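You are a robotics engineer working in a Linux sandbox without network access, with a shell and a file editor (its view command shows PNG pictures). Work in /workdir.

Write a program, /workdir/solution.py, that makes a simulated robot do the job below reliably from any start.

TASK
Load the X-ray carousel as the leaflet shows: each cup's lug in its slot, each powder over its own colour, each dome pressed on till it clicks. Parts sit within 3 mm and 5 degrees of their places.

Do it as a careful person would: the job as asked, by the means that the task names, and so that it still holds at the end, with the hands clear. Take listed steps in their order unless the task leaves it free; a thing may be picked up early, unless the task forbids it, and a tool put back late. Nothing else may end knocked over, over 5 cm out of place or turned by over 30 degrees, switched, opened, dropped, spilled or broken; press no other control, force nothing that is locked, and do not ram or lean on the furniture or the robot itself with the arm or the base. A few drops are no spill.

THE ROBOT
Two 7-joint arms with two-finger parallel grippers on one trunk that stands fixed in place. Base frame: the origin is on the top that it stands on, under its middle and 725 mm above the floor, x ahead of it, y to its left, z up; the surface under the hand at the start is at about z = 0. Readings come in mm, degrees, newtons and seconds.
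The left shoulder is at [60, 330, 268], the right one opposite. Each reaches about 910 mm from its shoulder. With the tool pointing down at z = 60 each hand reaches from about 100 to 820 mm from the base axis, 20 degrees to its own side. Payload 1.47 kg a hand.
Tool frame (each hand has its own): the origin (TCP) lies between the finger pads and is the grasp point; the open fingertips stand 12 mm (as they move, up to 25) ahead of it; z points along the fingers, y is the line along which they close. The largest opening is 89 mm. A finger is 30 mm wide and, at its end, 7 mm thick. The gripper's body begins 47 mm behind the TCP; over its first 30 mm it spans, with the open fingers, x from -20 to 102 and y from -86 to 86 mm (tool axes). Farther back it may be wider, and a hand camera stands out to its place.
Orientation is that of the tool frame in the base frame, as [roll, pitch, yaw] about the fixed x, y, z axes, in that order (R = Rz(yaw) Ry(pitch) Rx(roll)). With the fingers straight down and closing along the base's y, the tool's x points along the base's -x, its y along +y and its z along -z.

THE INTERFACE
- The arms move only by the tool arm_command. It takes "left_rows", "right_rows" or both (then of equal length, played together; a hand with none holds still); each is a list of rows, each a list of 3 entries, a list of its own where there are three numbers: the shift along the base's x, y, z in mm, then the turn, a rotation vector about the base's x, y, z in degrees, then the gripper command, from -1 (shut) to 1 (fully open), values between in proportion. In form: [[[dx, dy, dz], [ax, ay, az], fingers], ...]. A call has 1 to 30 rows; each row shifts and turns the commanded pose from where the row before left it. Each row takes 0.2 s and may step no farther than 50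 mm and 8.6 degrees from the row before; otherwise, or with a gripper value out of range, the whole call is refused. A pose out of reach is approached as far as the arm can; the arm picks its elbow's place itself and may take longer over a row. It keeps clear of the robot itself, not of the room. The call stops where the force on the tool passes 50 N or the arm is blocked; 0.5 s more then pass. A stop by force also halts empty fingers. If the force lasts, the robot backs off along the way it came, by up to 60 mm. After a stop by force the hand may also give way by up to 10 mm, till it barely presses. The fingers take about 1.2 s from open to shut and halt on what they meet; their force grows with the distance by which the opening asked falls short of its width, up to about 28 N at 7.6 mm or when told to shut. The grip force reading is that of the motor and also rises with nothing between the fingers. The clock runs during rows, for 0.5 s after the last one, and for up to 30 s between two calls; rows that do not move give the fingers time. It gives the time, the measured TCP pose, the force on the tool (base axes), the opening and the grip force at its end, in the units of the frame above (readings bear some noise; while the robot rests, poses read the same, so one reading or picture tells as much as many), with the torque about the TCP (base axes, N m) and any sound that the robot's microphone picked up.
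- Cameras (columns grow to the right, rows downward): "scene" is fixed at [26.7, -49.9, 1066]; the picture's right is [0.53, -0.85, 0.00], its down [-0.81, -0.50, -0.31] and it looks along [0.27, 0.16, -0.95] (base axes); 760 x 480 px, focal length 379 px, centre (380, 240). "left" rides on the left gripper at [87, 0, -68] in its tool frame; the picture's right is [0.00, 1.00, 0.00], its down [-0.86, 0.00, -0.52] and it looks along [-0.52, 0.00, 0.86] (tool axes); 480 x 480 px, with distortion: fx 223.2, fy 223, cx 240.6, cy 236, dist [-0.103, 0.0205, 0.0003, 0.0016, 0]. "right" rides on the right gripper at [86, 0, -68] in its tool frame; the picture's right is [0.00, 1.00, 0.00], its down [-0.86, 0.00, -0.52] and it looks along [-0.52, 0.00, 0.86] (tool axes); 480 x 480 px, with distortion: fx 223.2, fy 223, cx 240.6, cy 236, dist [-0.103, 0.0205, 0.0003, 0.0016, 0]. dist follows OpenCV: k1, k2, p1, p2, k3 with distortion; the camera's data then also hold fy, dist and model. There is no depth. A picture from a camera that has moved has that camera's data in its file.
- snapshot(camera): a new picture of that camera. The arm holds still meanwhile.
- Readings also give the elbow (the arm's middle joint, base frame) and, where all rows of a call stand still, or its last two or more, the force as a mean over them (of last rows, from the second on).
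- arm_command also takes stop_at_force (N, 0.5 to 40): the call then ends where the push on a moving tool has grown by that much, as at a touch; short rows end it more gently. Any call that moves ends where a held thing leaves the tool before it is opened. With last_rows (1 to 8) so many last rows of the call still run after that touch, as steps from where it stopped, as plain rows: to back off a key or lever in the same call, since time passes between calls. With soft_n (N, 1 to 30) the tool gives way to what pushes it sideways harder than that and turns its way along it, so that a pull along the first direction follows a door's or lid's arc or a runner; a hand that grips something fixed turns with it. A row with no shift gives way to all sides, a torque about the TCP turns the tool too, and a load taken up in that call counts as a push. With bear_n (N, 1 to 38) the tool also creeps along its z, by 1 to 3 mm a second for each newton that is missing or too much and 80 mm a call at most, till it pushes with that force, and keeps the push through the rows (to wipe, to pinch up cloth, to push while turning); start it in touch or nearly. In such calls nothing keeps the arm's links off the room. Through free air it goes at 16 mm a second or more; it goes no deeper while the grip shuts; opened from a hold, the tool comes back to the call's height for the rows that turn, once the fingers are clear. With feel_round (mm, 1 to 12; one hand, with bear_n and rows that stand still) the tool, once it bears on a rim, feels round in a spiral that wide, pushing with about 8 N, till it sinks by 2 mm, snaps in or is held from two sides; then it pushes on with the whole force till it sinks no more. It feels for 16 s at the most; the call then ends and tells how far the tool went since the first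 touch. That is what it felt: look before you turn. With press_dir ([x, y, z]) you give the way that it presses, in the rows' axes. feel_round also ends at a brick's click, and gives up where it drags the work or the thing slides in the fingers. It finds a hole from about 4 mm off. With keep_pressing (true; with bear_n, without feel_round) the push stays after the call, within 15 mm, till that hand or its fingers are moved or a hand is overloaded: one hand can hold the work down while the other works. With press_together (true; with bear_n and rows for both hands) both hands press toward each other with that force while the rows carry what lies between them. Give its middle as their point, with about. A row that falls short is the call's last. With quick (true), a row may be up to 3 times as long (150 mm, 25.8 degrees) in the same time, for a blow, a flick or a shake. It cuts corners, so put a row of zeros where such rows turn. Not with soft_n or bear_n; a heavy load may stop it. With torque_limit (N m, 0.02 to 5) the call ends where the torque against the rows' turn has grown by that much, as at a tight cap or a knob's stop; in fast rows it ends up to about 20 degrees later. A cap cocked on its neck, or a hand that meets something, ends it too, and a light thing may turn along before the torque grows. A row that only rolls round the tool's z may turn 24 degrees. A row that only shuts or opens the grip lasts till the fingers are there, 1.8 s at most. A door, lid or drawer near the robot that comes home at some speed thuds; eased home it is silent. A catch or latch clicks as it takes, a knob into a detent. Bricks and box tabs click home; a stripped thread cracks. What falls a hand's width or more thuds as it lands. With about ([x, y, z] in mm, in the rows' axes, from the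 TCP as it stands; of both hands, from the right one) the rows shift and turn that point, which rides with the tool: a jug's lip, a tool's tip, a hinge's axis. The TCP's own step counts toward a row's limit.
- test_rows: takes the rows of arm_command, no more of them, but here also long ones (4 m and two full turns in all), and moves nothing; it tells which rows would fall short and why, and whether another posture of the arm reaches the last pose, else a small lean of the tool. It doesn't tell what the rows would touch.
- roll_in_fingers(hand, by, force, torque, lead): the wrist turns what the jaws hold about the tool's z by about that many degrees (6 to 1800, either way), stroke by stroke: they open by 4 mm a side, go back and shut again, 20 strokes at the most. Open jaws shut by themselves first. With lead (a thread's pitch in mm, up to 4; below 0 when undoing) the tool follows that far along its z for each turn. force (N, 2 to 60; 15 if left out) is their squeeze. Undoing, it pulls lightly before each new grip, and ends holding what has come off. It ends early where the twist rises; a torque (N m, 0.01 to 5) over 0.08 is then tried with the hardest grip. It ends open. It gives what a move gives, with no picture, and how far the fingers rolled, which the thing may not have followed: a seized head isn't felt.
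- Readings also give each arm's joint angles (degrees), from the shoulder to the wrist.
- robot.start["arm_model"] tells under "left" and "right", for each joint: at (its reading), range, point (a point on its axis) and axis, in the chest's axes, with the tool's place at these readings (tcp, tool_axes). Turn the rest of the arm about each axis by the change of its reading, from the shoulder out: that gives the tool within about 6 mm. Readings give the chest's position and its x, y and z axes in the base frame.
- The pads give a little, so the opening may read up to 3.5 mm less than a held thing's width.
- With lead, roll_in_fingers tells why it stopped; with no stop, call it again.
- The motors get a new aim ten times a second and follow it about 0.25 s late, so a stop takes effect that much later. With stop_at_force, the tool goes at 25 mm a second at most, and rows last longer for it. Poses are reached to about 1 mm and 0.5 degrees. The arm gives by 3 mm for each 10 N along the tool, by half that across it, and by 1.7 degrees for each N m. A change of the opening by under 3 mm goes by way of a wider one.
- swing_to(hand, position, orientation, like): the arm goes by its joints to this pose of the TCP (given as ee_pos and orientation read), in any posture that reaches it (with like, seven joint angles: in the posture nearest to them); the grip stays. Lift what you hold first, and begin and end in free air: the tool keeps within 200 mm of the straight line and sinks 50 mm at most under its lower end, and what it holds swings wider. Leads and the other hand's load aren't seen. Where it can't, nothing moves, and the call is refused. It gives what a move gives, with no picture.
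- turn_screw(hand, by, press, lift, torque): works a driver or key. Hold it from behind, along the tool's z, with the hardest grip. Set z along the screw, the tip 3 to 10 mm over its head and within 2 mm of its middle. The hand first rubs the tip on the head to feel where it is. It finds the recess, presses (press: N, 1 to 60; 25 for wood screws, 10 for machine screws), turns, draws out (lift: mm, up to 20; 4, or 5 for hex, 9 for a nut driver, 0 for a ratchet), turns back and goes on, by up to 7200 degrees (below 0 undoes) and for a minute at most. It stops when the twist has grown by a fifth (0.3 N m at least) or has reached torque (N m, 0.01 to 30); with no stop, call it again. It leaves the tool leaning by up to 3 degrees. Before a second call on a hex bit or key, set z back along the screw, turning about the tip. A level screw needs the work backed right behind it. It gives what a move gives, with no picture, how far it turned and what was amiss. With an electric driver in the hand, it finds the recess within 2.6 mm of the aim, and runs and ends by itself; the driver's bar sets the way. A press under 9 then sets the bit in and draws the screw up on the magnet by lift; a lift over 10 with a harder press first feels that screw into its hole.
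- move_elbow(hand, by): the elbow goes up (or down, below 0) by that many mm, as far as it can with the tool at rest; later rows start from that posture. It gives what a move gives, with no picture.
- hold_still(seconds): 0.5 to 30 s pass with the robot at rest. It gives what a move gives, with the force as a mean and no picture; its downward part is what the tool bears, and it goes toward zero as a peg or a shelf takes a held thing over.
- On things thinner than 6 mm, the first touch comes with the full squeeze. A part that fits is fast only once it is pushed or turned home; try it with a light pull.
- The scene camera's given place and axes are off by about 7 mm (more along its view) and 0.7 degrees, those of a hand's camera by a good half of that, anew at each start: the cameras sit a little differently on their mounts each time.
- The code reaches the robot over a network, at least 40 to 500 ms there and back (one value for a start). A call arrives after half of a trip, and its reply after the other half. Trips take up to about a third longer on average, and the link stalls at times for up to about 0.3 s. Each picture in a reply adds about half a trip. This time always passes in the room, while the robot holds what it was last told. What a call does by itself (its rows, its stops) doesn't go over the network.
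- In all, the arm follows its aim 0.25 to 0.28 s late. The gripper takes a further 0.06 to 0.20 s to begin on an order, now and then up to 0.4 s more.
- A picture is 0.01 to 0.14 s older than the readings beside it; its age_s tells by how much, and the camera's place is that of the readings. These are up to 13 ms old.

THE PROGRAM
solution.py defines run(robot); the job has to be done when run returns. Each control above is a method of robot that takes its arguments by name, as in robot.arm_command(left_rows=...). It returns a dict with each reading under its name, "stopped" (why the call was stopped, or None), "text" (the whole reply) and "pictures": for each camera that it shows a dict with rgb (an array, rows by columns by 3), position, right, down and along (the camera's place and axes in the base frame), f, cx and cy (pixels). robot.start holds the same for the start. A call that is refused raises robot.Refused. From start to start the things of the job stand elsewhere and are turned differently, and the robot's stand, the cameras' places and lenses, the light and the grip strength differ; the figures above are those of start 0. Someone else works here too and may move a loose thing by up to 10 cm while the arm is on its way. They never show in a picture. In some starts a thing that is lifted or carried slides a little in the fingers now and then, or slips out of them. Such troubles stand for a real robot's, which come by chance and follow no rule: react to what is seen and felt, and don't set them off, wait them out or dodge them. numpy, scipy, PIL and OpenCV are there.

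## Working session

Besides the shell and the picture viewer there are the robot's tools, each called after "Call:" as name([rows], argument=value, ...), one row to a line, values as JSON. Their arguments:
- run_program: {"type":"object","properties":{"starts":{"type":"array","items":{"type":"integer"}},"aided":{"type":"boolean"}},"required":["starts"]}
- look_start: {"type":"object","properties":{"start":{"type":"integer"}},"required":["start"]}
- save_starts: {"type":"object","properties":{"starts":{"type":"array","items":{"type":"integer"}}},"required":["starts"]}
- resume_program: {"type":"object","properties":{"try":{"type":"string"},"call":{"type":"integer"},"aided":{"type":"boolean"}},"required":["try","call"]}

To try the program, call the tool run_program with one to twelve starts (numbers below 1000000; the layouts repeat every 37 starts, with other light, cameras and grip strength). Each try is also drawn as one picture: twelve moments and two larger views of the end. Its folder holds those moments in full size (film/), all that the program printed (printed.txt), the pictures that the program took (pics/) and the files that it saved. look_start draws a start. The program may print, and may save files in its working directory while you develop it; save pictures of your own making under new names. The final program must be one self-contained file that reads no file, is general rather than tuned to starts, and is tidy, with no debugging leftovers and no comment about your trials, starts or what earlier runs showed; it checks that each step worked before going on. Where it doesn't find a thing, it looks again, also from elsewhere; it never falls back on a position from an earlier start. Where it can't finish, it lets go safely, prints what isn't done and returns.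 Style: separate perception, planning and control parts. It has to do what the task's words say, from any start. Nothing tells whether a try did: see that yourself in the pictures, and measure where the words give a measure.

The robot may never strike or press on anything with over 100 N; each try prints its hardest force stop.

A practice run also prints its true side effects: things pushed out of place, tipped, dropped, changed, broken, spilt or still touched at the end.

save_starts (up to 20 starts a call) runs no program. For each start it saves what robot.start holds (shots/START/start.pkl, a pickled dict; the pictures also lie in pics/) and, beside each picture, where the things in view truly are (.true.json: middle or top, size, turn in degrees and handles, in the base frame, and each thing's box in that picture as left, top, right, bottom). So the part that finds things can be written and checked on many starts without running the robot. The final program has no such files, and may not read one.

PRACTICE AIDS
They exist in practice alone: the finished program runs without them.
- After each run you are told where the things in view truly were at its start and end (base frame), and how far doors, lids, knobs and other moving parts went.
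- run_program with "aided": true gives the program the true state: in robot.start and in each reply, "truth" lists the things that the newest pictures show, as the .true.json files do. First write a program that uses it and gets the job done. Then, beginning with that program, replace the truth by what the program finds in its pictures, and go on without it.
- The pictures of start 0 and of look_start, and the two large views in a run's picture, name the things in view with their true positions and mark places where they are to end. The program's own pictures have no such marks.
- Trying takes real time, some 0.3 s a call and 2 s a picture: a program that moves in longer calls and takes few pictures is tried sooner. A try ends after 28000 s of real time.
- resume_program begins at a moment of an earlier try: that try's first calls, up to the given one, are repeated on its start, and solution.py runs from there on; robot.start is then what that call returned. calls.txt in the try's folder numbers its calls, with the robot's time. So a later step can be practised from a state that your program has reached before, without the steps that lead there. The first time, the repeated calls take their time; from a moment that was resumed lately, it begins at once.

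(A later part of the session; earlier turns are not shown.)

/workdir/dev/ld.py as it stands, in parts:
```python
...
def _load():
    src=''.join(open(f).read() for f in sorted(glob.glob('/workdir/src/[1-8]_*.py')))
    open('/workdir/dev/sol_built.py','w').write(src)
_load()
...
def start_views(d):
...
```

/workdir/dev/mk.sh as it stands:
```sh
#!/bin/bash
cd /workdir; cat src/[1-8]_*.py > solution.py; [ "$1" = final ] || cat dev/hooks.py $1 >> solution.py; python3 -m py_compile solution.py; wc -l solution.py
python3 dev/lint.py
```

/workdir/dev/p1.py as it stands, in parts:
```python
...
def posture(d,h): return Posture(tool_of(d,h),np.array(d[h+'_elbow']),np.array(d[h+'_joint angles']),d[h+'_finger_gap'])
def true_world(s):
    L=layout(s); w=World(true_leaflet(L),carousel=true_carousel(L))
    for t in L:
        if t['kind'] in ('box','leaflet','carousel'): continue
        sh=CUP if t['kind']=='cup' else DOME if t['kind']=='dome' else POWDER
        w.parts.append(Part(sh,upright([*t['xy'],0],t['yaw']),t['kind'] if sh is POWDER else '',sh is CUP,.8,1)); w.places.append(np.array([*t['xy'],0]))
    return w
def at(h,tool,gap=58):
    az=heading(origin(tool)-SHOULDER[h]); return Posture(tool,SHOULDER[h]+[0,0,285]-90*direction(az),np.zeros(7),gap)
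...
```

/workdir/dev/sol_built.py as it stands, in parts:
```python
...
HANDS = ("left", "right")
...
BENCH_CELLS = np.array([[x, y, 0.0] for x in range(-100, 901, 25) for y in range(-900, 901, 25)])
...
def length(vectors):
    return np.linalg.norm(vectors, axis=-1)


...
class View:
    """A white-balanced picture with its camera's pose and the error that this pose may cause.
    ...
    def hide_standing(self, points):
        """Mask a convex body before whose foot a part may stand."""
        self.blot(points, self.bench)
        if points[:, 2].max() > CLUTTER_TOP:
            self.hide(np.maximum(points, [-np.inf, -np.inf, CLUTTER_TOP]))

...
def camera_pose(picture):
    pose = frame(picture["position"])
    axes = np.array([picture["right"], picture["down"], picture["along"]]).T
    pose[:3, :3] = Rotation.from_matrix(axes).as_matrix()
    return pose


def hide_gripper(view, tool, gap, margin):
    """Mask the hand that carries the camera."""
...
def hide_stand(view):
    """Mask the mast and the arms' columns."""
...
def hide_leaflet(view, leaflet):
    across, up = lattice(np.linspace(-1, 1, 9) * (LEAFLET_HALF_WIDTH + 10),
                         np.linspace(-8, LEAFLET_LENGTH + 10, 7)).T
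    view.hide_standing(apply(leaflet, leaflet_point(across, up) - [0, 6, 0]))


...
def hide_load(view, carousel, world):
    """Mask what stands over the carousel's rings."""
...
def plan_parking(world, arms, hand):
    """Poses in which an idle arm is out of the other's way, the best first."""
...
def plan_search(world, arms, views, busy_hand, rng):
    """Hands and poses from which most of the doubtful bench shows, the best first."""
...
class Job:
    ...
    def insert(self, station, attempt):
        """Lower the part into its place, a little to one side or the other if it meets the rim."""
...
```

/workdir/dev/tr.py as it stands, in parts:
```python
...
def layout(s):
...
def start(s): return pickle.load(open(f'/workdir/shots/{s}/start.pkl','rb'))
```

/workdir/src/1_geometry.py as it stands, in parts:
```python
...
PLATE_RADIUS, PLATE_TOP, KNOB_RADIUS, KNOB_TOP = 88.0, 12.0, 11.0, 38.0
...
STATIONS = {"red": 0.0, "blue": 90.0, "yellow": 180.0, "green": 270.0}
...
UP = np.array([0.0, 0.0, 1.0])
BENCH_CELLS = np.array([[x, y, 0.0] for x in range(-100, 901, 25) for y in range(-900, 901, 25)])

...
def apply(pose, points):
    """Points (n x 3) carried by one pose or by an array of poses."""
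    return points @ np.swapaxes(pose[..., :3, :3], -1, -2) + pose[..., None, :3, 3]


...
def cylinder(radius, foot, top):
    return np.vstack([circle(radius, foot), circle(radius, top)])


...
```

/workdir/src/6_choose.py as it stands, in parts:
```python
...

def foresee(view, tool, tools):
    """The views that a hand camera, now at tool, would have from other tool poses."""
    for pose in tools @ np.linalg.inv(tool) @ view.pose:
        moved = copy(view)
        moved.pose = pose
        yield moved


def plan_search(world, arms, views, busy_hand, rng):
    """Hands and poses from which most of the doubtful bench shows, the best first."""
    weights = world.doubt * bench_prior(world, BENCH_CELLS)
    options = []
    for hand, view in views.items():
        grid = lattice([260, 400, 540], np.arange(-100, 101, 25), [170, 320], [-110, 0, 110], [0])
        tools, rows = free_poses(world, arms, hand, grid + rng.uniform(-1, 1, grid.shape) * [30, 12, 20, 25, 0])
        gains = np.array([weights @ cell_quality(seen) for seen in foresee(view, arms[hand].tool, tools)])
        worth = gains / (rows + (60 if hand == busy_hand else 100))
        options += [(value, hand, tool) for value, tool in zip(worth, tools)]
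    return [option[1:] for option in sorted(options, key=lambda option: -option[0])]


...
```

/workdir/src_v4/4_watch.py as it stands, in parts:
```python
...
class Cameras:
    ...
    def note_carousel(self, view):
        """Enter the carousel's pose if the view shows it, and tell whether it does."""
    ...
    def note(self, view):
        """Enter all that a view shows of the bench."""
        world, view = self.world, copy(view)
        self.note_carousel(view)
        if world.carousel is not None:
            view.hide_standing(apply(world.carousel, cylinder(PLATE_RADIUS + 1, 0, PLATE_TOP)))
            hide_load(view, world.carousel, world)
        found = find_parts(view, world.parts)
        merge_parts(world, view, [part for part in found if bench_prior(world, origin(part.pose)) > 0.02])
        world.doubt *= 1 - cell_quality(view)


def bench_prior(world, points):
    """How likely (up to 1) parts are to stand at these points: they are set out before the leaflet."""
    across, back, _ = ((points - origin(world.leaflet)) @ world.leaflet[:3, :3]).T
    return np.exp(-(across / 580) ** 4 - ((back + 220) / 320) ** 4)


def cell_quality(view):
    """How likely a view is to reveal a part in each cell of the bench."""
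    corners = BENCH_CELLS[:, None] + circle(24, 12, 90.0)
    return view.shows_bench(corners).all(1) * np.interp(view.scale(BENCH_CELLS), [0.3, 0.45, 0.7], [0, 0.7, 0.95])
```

View /workdir/m.png

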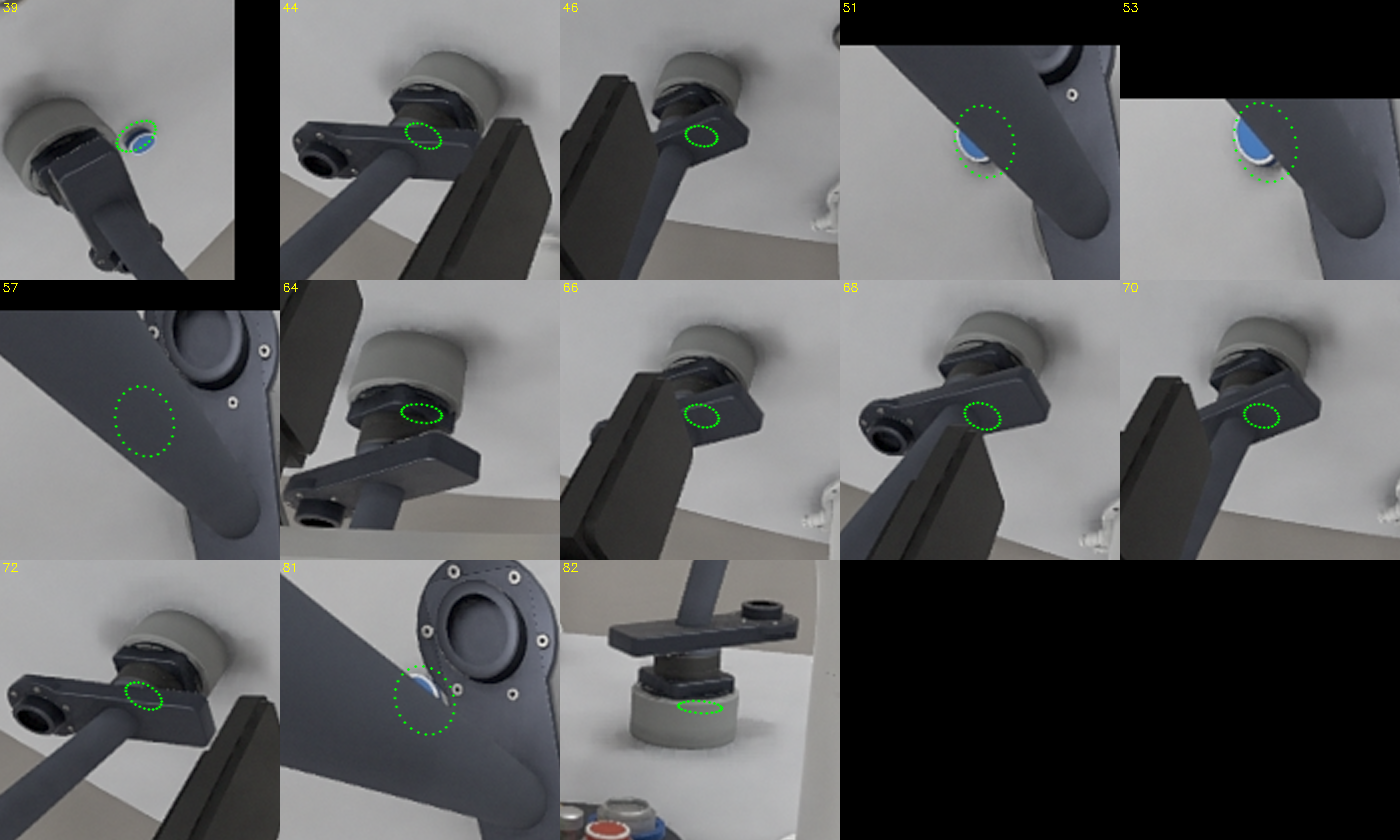

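```bash
cd /workdir && cat > dev/x.py <<'EOF'
import sys
sys.path.insert(0,'/workdir/dev'); from ed import *
cut('6_choose.py', "def foresee", "def plan_search", '''def foresee(world, view, tool, tools):
    """The views that a hand camera, now at tool, would have from other tool poses."""
    for pose in tools @ np.linalg.inv(tool) @ view.pose:
        moved = copy(view)
        moved.pose = pose
        hide_stand(moved)
        hide_leaflet(moved, world.leaflet)
        yield moved


''')
rep('6_choose.py', """        gains = np.array([weights @ cell_quality(seen) for seen in foresee(view, arms[hand].tool, tools)])
""", """        gains = np.array([weights @ cell_quality(without_carousel(seen, world))
                          for seen in foresee(world, view, arms[hand].tool, tools)])
""", "for seen in foresee(view, arms[hand].tool, tools)])\n    return", "for seen in foresee(world, view, arms[hand].tool, tools)])\n    return")
rep('4_watch.py', """        world, view = self.world, copy(view)
        self.note_carousel(view)
        if world.carousel is not None:
            view.hide_standing(apply(world.carousel, cylinder(PLATE_RADIUS + 1, 0, PLATE_TOP)))
            hide_load(view, world.carousel, world)
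""", """        self.note_carousel(view)
        world, view = self.world, without_carousel(view, self.world)
""", """def bench_prior(""", """def without_carousel(view, world):
    \"\"\"A copy of a view in which the carousel and its load are masked.\"\"\"
    view = copy(view)
    if world.carousel is not None:
        view.hide_standing(apply(world.carousel, cylinder(PLATE_RADIUS + 1, 0, PLATE_TOP)))
        hide_load(view, world.carousel, world)
    return view


def bench_prior(""")
rep('1_geometry.py', "for x in range(-100, 901, 25)", "for x in range(-200, 926, 25)")
EOF
python3 dev/x.py; dev/mk.sh; cd dev; cat tr.py; python3 -c "
from ld import *
for s in range(37):
    L=layout(s); k=[t['kind'] for t in L]; m=[c for c in STATIONS if c not in k]+['cup']*(4-k.count('cup'))+['dome']*(4-k.count('dome'))
    if m: print(s,m)"; grep -n "reach_for\|SETBACK\|search ->" ../runs/017_start178/log.txt | cut -c1-170 | grep -i "blue pow\|search\|SETB"
```

```text
2093 solution.py
long lines: []
import json,os,pickle,numpy as np
def layout(s):
    T={}
    for q in sorted(int(d) for d in os.listdir('/workdir/shots')):
        if q%37==s%37:
            for c in ['scene','left','right']:
                for t in json.load(open(f'/workdir/shots/{q}/pics/000_{c}.true.json'))['things']: T[(t['name'],tuple(t['centre']))]=t
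    out=[]
    for t in T.values():
        t=dict(t); n=t['name']; t['kind']='cup' if 'cup' in n else 'dome' if 'dome' in n else 'carousel' if 'carou' in n else n.split()[0]
        a=np.radians(t['yaw']); t['xy']=np.array(t['centre'][:2])-(4*np.array([np.cos(a),np.sin(a)]) if t['kind']=='cup' else 0); out.append(t)
    return out
def start(s): return pickle.load(open(f'/workdir/shots/{s}/start.pkl','rb'))
0 ['cup']
4 ['cup']
7 ['green']
16 ['yellow', 'dome']
19 ['dome']
25 ['cup']
27 ['red']
30 ['blue']
36 ['cup']
46:SETBACK in pick the left hand did not get hold of the cup
130:  search -> d[446,462]e2s9 d[514,264]e2s9 d[292,77]e1s9 d[198,-30]e8s8 rp[120,-48]e10s4 gp[155,-135]e11s3 c[699,291]e30s3L c[842,310]e30s3 yp[43,155]e4s7
135:  search -> d[446,462]e2s9 d[514,264]e2s9 d[292,77]e1s9 d[199,-30]e8s8 rp[120,-48]e10s4 gp[155,-135]e11s3 c[699,291]e30s3L c[842,310]e30s3 yp[43,155]e4s7
140:  search -> d[446,462]e2s9 d[514,264]e2s9 d[292,77]e1s9 d[199,-30]e8s8 rp[120,-48]e10s4 gp[155,-135]e11s3 c[699,291]e30s3L c[842,310]e30s3 yp[43,155]e4s7
145:  search -> d[446,462]e2s9 d[514,264]e2s9 d[292,77]e1s9 d[199,-30]e8s8 rp[120,-48]e10s4 gp[155,-135]e11s3 c[699,291]e30s3L c[842,310]e30s3 yp[43,155]e4s7
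150:  search -> d[446,462]e2s9 d[514,264]e2s9 d[292,77]e1s9 d[199,-30]e8s8 rp[120,-48]e10s5 gp[155,-135]e11s3 c[704,272]e11s5L c[842,310]e30s3 yp[43,155]e4s7
261:SETBACK in travel stopped in row 1 (left hand): the held thing left the tool
291:reach_for =========== left blue powder [-72.1 -82.1   0. ] yaw 0.0 tilt 0.0 real 636 | d[447,461]e1s9 d[514,264]e2s10 d[293,77]e2s9 d[198,-30]e2s8 bp[-72,-82]e7s5
297:  reach_for -> blue cost 80 [-72.5 -81.4   0. ] yaw 0.0 tilt 0.0 tool [ 431.5 -107.8   33.9   -2.2   12. ] | TRUE blue powder sample err [-0.5 -0.4  0. ] yaw -78.0 ti
```

```bash
cd /workdir/dev && cat > p6.py <<'EOF'
from p1 import *
for s,P in ((30,(-72,-81)),(4,(-47,-126)),(7,(-60,90)),(26,(-40,-90))):
  for seed in range(2):
    rng=np.random.default_rng(seed); d=start(s); w=true_world(s); arms={h:posture(d,h) for h in HANDS}
    for v in start_views(d).values(): hide_leaflet(v,w.leaflet); w.doubt*=1-cell_quality(without_carousel(v,w))
    M={h:np.linalg.inv(arms[h].tool)@camera_pose(d['pictures'][h]) for h in HANDS}
    for h in HANDS: arms[h]=at(h,plan_parking(w,arms,h)[0])
    busy='left'; k=length(BENCH_CELLS[:,:2]-P).argmin(); o=''; t0=time.time()
    for n in range(12):
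        V={}
        for h in HANDS: V[h]=View(d['pictures'][h],arms[h].tool@M[h]); hide_gripper(V[h],arms[h].tool,58,2)
        h,T=plan_search(w,arms,V,busy,rng)[0]
        if h!=busy: arms[busy]=at(busy,plan_parking(w,arms,busy)[0]); busy=h
        w.doubt*=1-cell_quality(without_carousel(next(foresee(w,V[h],arms[h].tool,T[None])),w)); arms[h]=at(h,T)
        o+=f' {h[0]}{w.doubt@bench_prior(w,BENCH_CELLS):.0f}/{w.doubt[k]:.2f}'
    print(s,o,f'{(time.time()-t0)/12:.1f}s')
EOF
python3 p6.py
```

```text
30  l383/1.00 l332/1.00 l291/1.00 l263/0.22 l247/0.22 l227/0.22 l213/0.22 l204/0.04 l198/0.04 l190/0.03 l185/0.03 l180/0.03 0.8s
30  l385/1.00 l335/1.00 l294/0.84 l257/0.84 l237/0.84 l221/0.84 l208/0.84 l199/0.16 l192/0.16 l186/0.16 r180/0.16 l173/0.16 0.8s
4  l410/1.00 l364/1.00 r315/1.00 r291/1.00 r261/0.23 r251/0.07 r239/0.07 r232/0.07 l212/0.07 l206/0.07 l200/0.07 l196/0.01 0.9s
4  l417/0.28 l368/0.12 r324/0.12 r295/0.12 l267/0.12 l250/0.03 l240/0.01 r226/0.01 r220/0.01 r212/0.01 r203/0.01 r197/0.00 0.9s
7  l483/0.19 l427/0.04 r343/0.04 r317/0.04 r295/0.01 r279/0.00 r270/0.00 r258/0.00 l243/0.00 l238/0.00 l218/0.00 l213/0.00 0.9s
7  l457/0.19 l403/0.04 r353/0.04 r320/0.04 r298/0.01 r277/0.01 l262/0.01 l253/0.00 r244/0.00 l217/0.00 r209/0.00 r204/0.00 0.9s
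26  l418/0.16 r347/0.16 r317/0.16 r281/0.16 r266/0.04 r246/0.04 r236/0.04 r225/0.03 r216/0.03 r211/0.03 r204/0.03 l198/0.03 0.9s
26  l420/0.28 r351/0.28 r324/0.28 r297/0.08 r279/0.08 r260/0.08 r249/0.08 r233/0.08 r220/0.02 r213/0.02 r208/0.02 r202/0.02 0.8s
```

```bash
cd /workdir && L=runs/024_start228/log.txt; grep -n "reach_for ->\|SETBACK\|^insert\|LYING" $L | cut -c1-200; cat dev/ins.py | head -30; python3 dev/ins.py 024
```

```text
18:  reach_for -> blue cost 11 [301.  442.6   0. ] yaw -3.6 tilt 0.0 tool [266.   25.   31.3 -38.6  -0. ] | TRUE sample cup err [-0.   0.3  0. ] yaw -4.0 tilt 0
28:insert blue (0,) carousel [338.3 237.    0. ] yaw -57.0 tilt 0.0
48:insert blue (1,) carousel [338.  237.2   0. ] yaw -56.9 tilt 0.0
68:insert blue (2,) carousel [337.8 237.2   0. ] yaw -56.8 tilt 0.0
95:  reach_for -> red cost 11 [390.2 398.4   0. ] yaw -23.3 tilt 0.0 tool [337.2  11.7  31.3 -25.   -0. ] | TRUE sample cup err [-0.1  0.8  0. ] yaw -24.0 tilt 0
105:insert red (0,) carousel [332.9 232.4   0. ] yaw -58.9 tilt 0.0
125:  reach_for -> green cost 30 [500.5 478.6   0. ] yaw -56.2 tilt 0.0 tool [464.9  18.6  31.3 -24.8  -0. ] | TRUE sample cup err [-0.4  0.2  0. ] yaw -58.0 tilt 0
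135:insert green (0,) carousel [332.4 232.7   0. ] yaw -58.9 tilt 0.0
155:insert green (1,) carousel [332.4 232.4   0. ] yaw -58.9 tilt 0.0
175:insert green (2,) carousel [332.6 232.7   0. ] yaw -58.8 tilt 0.0
190:  reach_for -> yellow cost 40 [280.3 548.8   0. ] yaw -101.9 tilt 0.0 tool [ 310.5   44.8   31.3 -136.7   -0. ] | TRUE sample cup err [-0.6 -0.1  0. ] yaw -103.0 tilt 0
202:insert yellow (0,) carousel [332.9 232.9   0. ] yaw -58.7 tilt 0.0
216:  reach_for -> yellow cost 14 [336.1  38.6   0. ] yaw 0.0 tilt 0.0 tool [401.4 -46.5  31.3 116.5  -0. ] | TRUE yellow powder sample err [0.1 0.6 0. ] yaw 36.0 tilt 0
226:insert yellow (0,) carousel [333.3 233.5   0. ] yaw -58.6 tilt 0.0
240:  reach_for -> green cost 41 [147.4 168.6   0. ] yaw 0.0 tilt 0.0 tool [183.2 -61.6  32.7   1.6   6. ] | TRUE green powder sample err [ 0.4 -0.4  0. ] yaw 65.0 tilt 0
250:insert green (0,) carousel [333.  232.7   0. ] yaw -58.7 tilt 0.0
264:  reach_for -> red cost 86 [ 97.9 -15.5   0. ] yaw 0.0 tilt 0.0 tool [348.  -83.1  35.3  83.1  24. ] | TRUE red powder sample err [0.9 0.5 0. ] yaw -162.0 tilt 0
274:insert red (0,) carousel [332.3 232.7   0. ] yaw -58.6 tilt 0.0
277:SETBACK in insert the red powder slipped
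292:LYING 3 red powder [359.8 187.8  28. ] yaw 0.0 tilt 1.0 score 1.00 | TRUE red powder sample err [ 0.8 -0.2 -1. ] yaw -171.0 tilt 0
297:  reach_for -> RELAY cost 141 [359.8 187.8  28. ] yaw 0.0 tilt 1.0 tool [ 332.3  -25.3   59.3 -104.7   -0.6] | TRUE red powder sample err [ 0.8 -0.2 -1. ] yaw -171.0 tilt 0
318:  reach_for -> red cost 8 [275.1  73.4   0. ] yaw 0.0 tilt 0.0 tool [334.8 -50.   31.3 -50.   -0. ] | TRUE red powder sample err [ 0.1 -0.6  0. ] yaw -156.0 tilt 0
328:insert red (0,) carousel [332.6 232.    0. ] yaw -58.6 tilt 0.0
348:insert red (1,) carousel [332.7 231.8   0. ] yaw -58.7 tilt 0.0
362:  reach_for -> RELAY cost 172 [161.2 326.1   0. ] yaw 0.0 tilt 0.0 tool [107.5  -2.1  31.1   2.1  30. ] | TRUE blue powder sample err [0.2 0.1 0. ] yaw 89.0 tilt 0
384:  reach_for -> blue cost 7 [326.5 400.3   0. ] yaw 0.0 tilt 0.0 tool [275.7  14.8  31.3 -14.8  -0. ] | TRUE blue powder sample err [0.5 0.3 0. ] yaw 89.0 tilt 0
394:insert blue (0,) carousel [333.  232.2   0. ] yaw -58.7 tilt 0.0
408:  reach_for -> red cost 15 [442.9 -79.1   0. ] yaw 0.0 tilt 0.0 tool [560.3 -46.9  25.7  36.9  -0. ] | TRUE sample dome err [0.9 0.9 0. ] yaw -128.0 tilt 0
418:insert red (0,) carousel [332.6 232.6   0. ] yaw -58.8 tilt 0.0
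432:  reach_for -> blue cost 17 [338.7 685.8   0. ] yaw 0.0 tilt 0.0 tool [452.   51.9  25.7 -51.9  -0. ] | TRUE sample dome err [0.7 0.8 0. ] yaw -3.0 tilt 0
442:insert blue (0,) carousel [332.9 232.1   0. ] yaw -58.6 tilt 0.0
457:  reach_for -> green cost 26 [ 267.2 -145.4    0. ] yaw 0.0 tilt 0.0 tool [518.6 -66.5  25.7  46.5  -0. ] | TRUE sample dome err [ 0.2 -0.4  0. ] yaw 179.0 tilt 0
465:SETBACK in travel stopped in row 13 (left hand): the held thing left the tool
477:  reach_for -> green cost 7 [267.9  78.4   0. ] yaw 0.0 tilt 0.0 tool [326.4 -50.4  25.7  30.4  -0. ] | TRUE sample dome err [0.9 0.4 0. ] yaw 162.0 tilt 0
487:insert green (0,) carousel [332.6 233.2   0. ] yaw -58.7 tilt 0.0
501:  reach_for -> yellow cost 44 [208.4 418.    0. ] yaw 0.0 tilt 0.0 tool [171.6  30.8  28.3 -20.8  12. ] | TRUE sample dome err [-0.6  1.   0. ] yaw -58.0 tilt 0
511:insert yellow (0,) carousel [333.3 233.    0. ] yaw -58.7 tilt 0.0
import re,sys,glob,numpy as np,collections
N=collections.Counter()
def arr(s): return np.array([float(x) for x in s.split()])
for f in sorted(glob.glob(f'/workdir/runs/{sys.argv[1]}_*/log.txt')):
    L=open(f).read().split('\n'); cur=None
    for i,l in enumerate(L):
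        if l.startswith('reach_for'): name=re.search(r'= (\w+ [a-z ]+) \[',l).group(1)
        if 'reach_for ->' in l: lean=arr(re.search(r'tool \[([^\]]*)',l).group(1))[4]
        if l.startswith('insert'): cur=[]; i0=i
        if cur is not None and 'touch_down ->' in l:
            h=re.search(r'HELD d\[([^\]]*)\] yaw (\S+) tilt (\S+)',L[i-1]); o=arr(re.search(r'\[([^\]]*)',l).group(1))
            cur.append(f"[{o[0]} {o[1]} {o[2]}]"); held=h and f"held {arr(h.group(1))} y{h.group(2) if 'cup' in name else ''} t{h.group(3)}"
        if 'insert ->' in l:
            N[name.split()[-1],len(cur) if 'True' in l else 'F']+=1
            if (len(cur)>2 or 'False' in l) and len(sys.argv)>2: print(f.split('/')[3][9:],i0,name,f'l{lean:.0f}',*cur,held,l.split()[-1][0])
            cur=None
print(sorted(N.items(),key=str))
[(('cup', 'F'), 8), (('cup', 1), 36), (('cup', 2), 2), (('cup', 3), 9), (('cup', 5), 1), (('dome', 1), 42), (('dome', 2), 2), (('powder', 'F'), 1), (('powder', 1), 43), (('powder', 2), 3), (('powder', 4), 1)]
```

```bash
cd /workdir && cat dev/mk.sh && dev/mk.sh && wc -l solution.py src/*.py && ls
```

```text
#!/bin/bash
cd /workdir; cat src/[1-8]_*.py > solution.py; [ "$1" = final ] || cat dev/hooks.py $1 >> solution.py; python3 -m py_compile solution.py; wc -l solution.py
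python3 dev/lint.py
2093 solution.py
long lines: []
  2093 solution.py
   221 src/1_geometry.py
   377 src/2_view.py
   258 src/3_find.py
   210 src/4_watch.py
   223 src/5_plan.py
   190 src/6_choose.py
   118 src/7_control.py
   419 src/8_job.py
  4109 total
__pycache__
dev
m.png
m2.png
m3.png
pics
runs
shots
solution.py
src
src_v1
src_v2
src_v3
src_v4
start0
```

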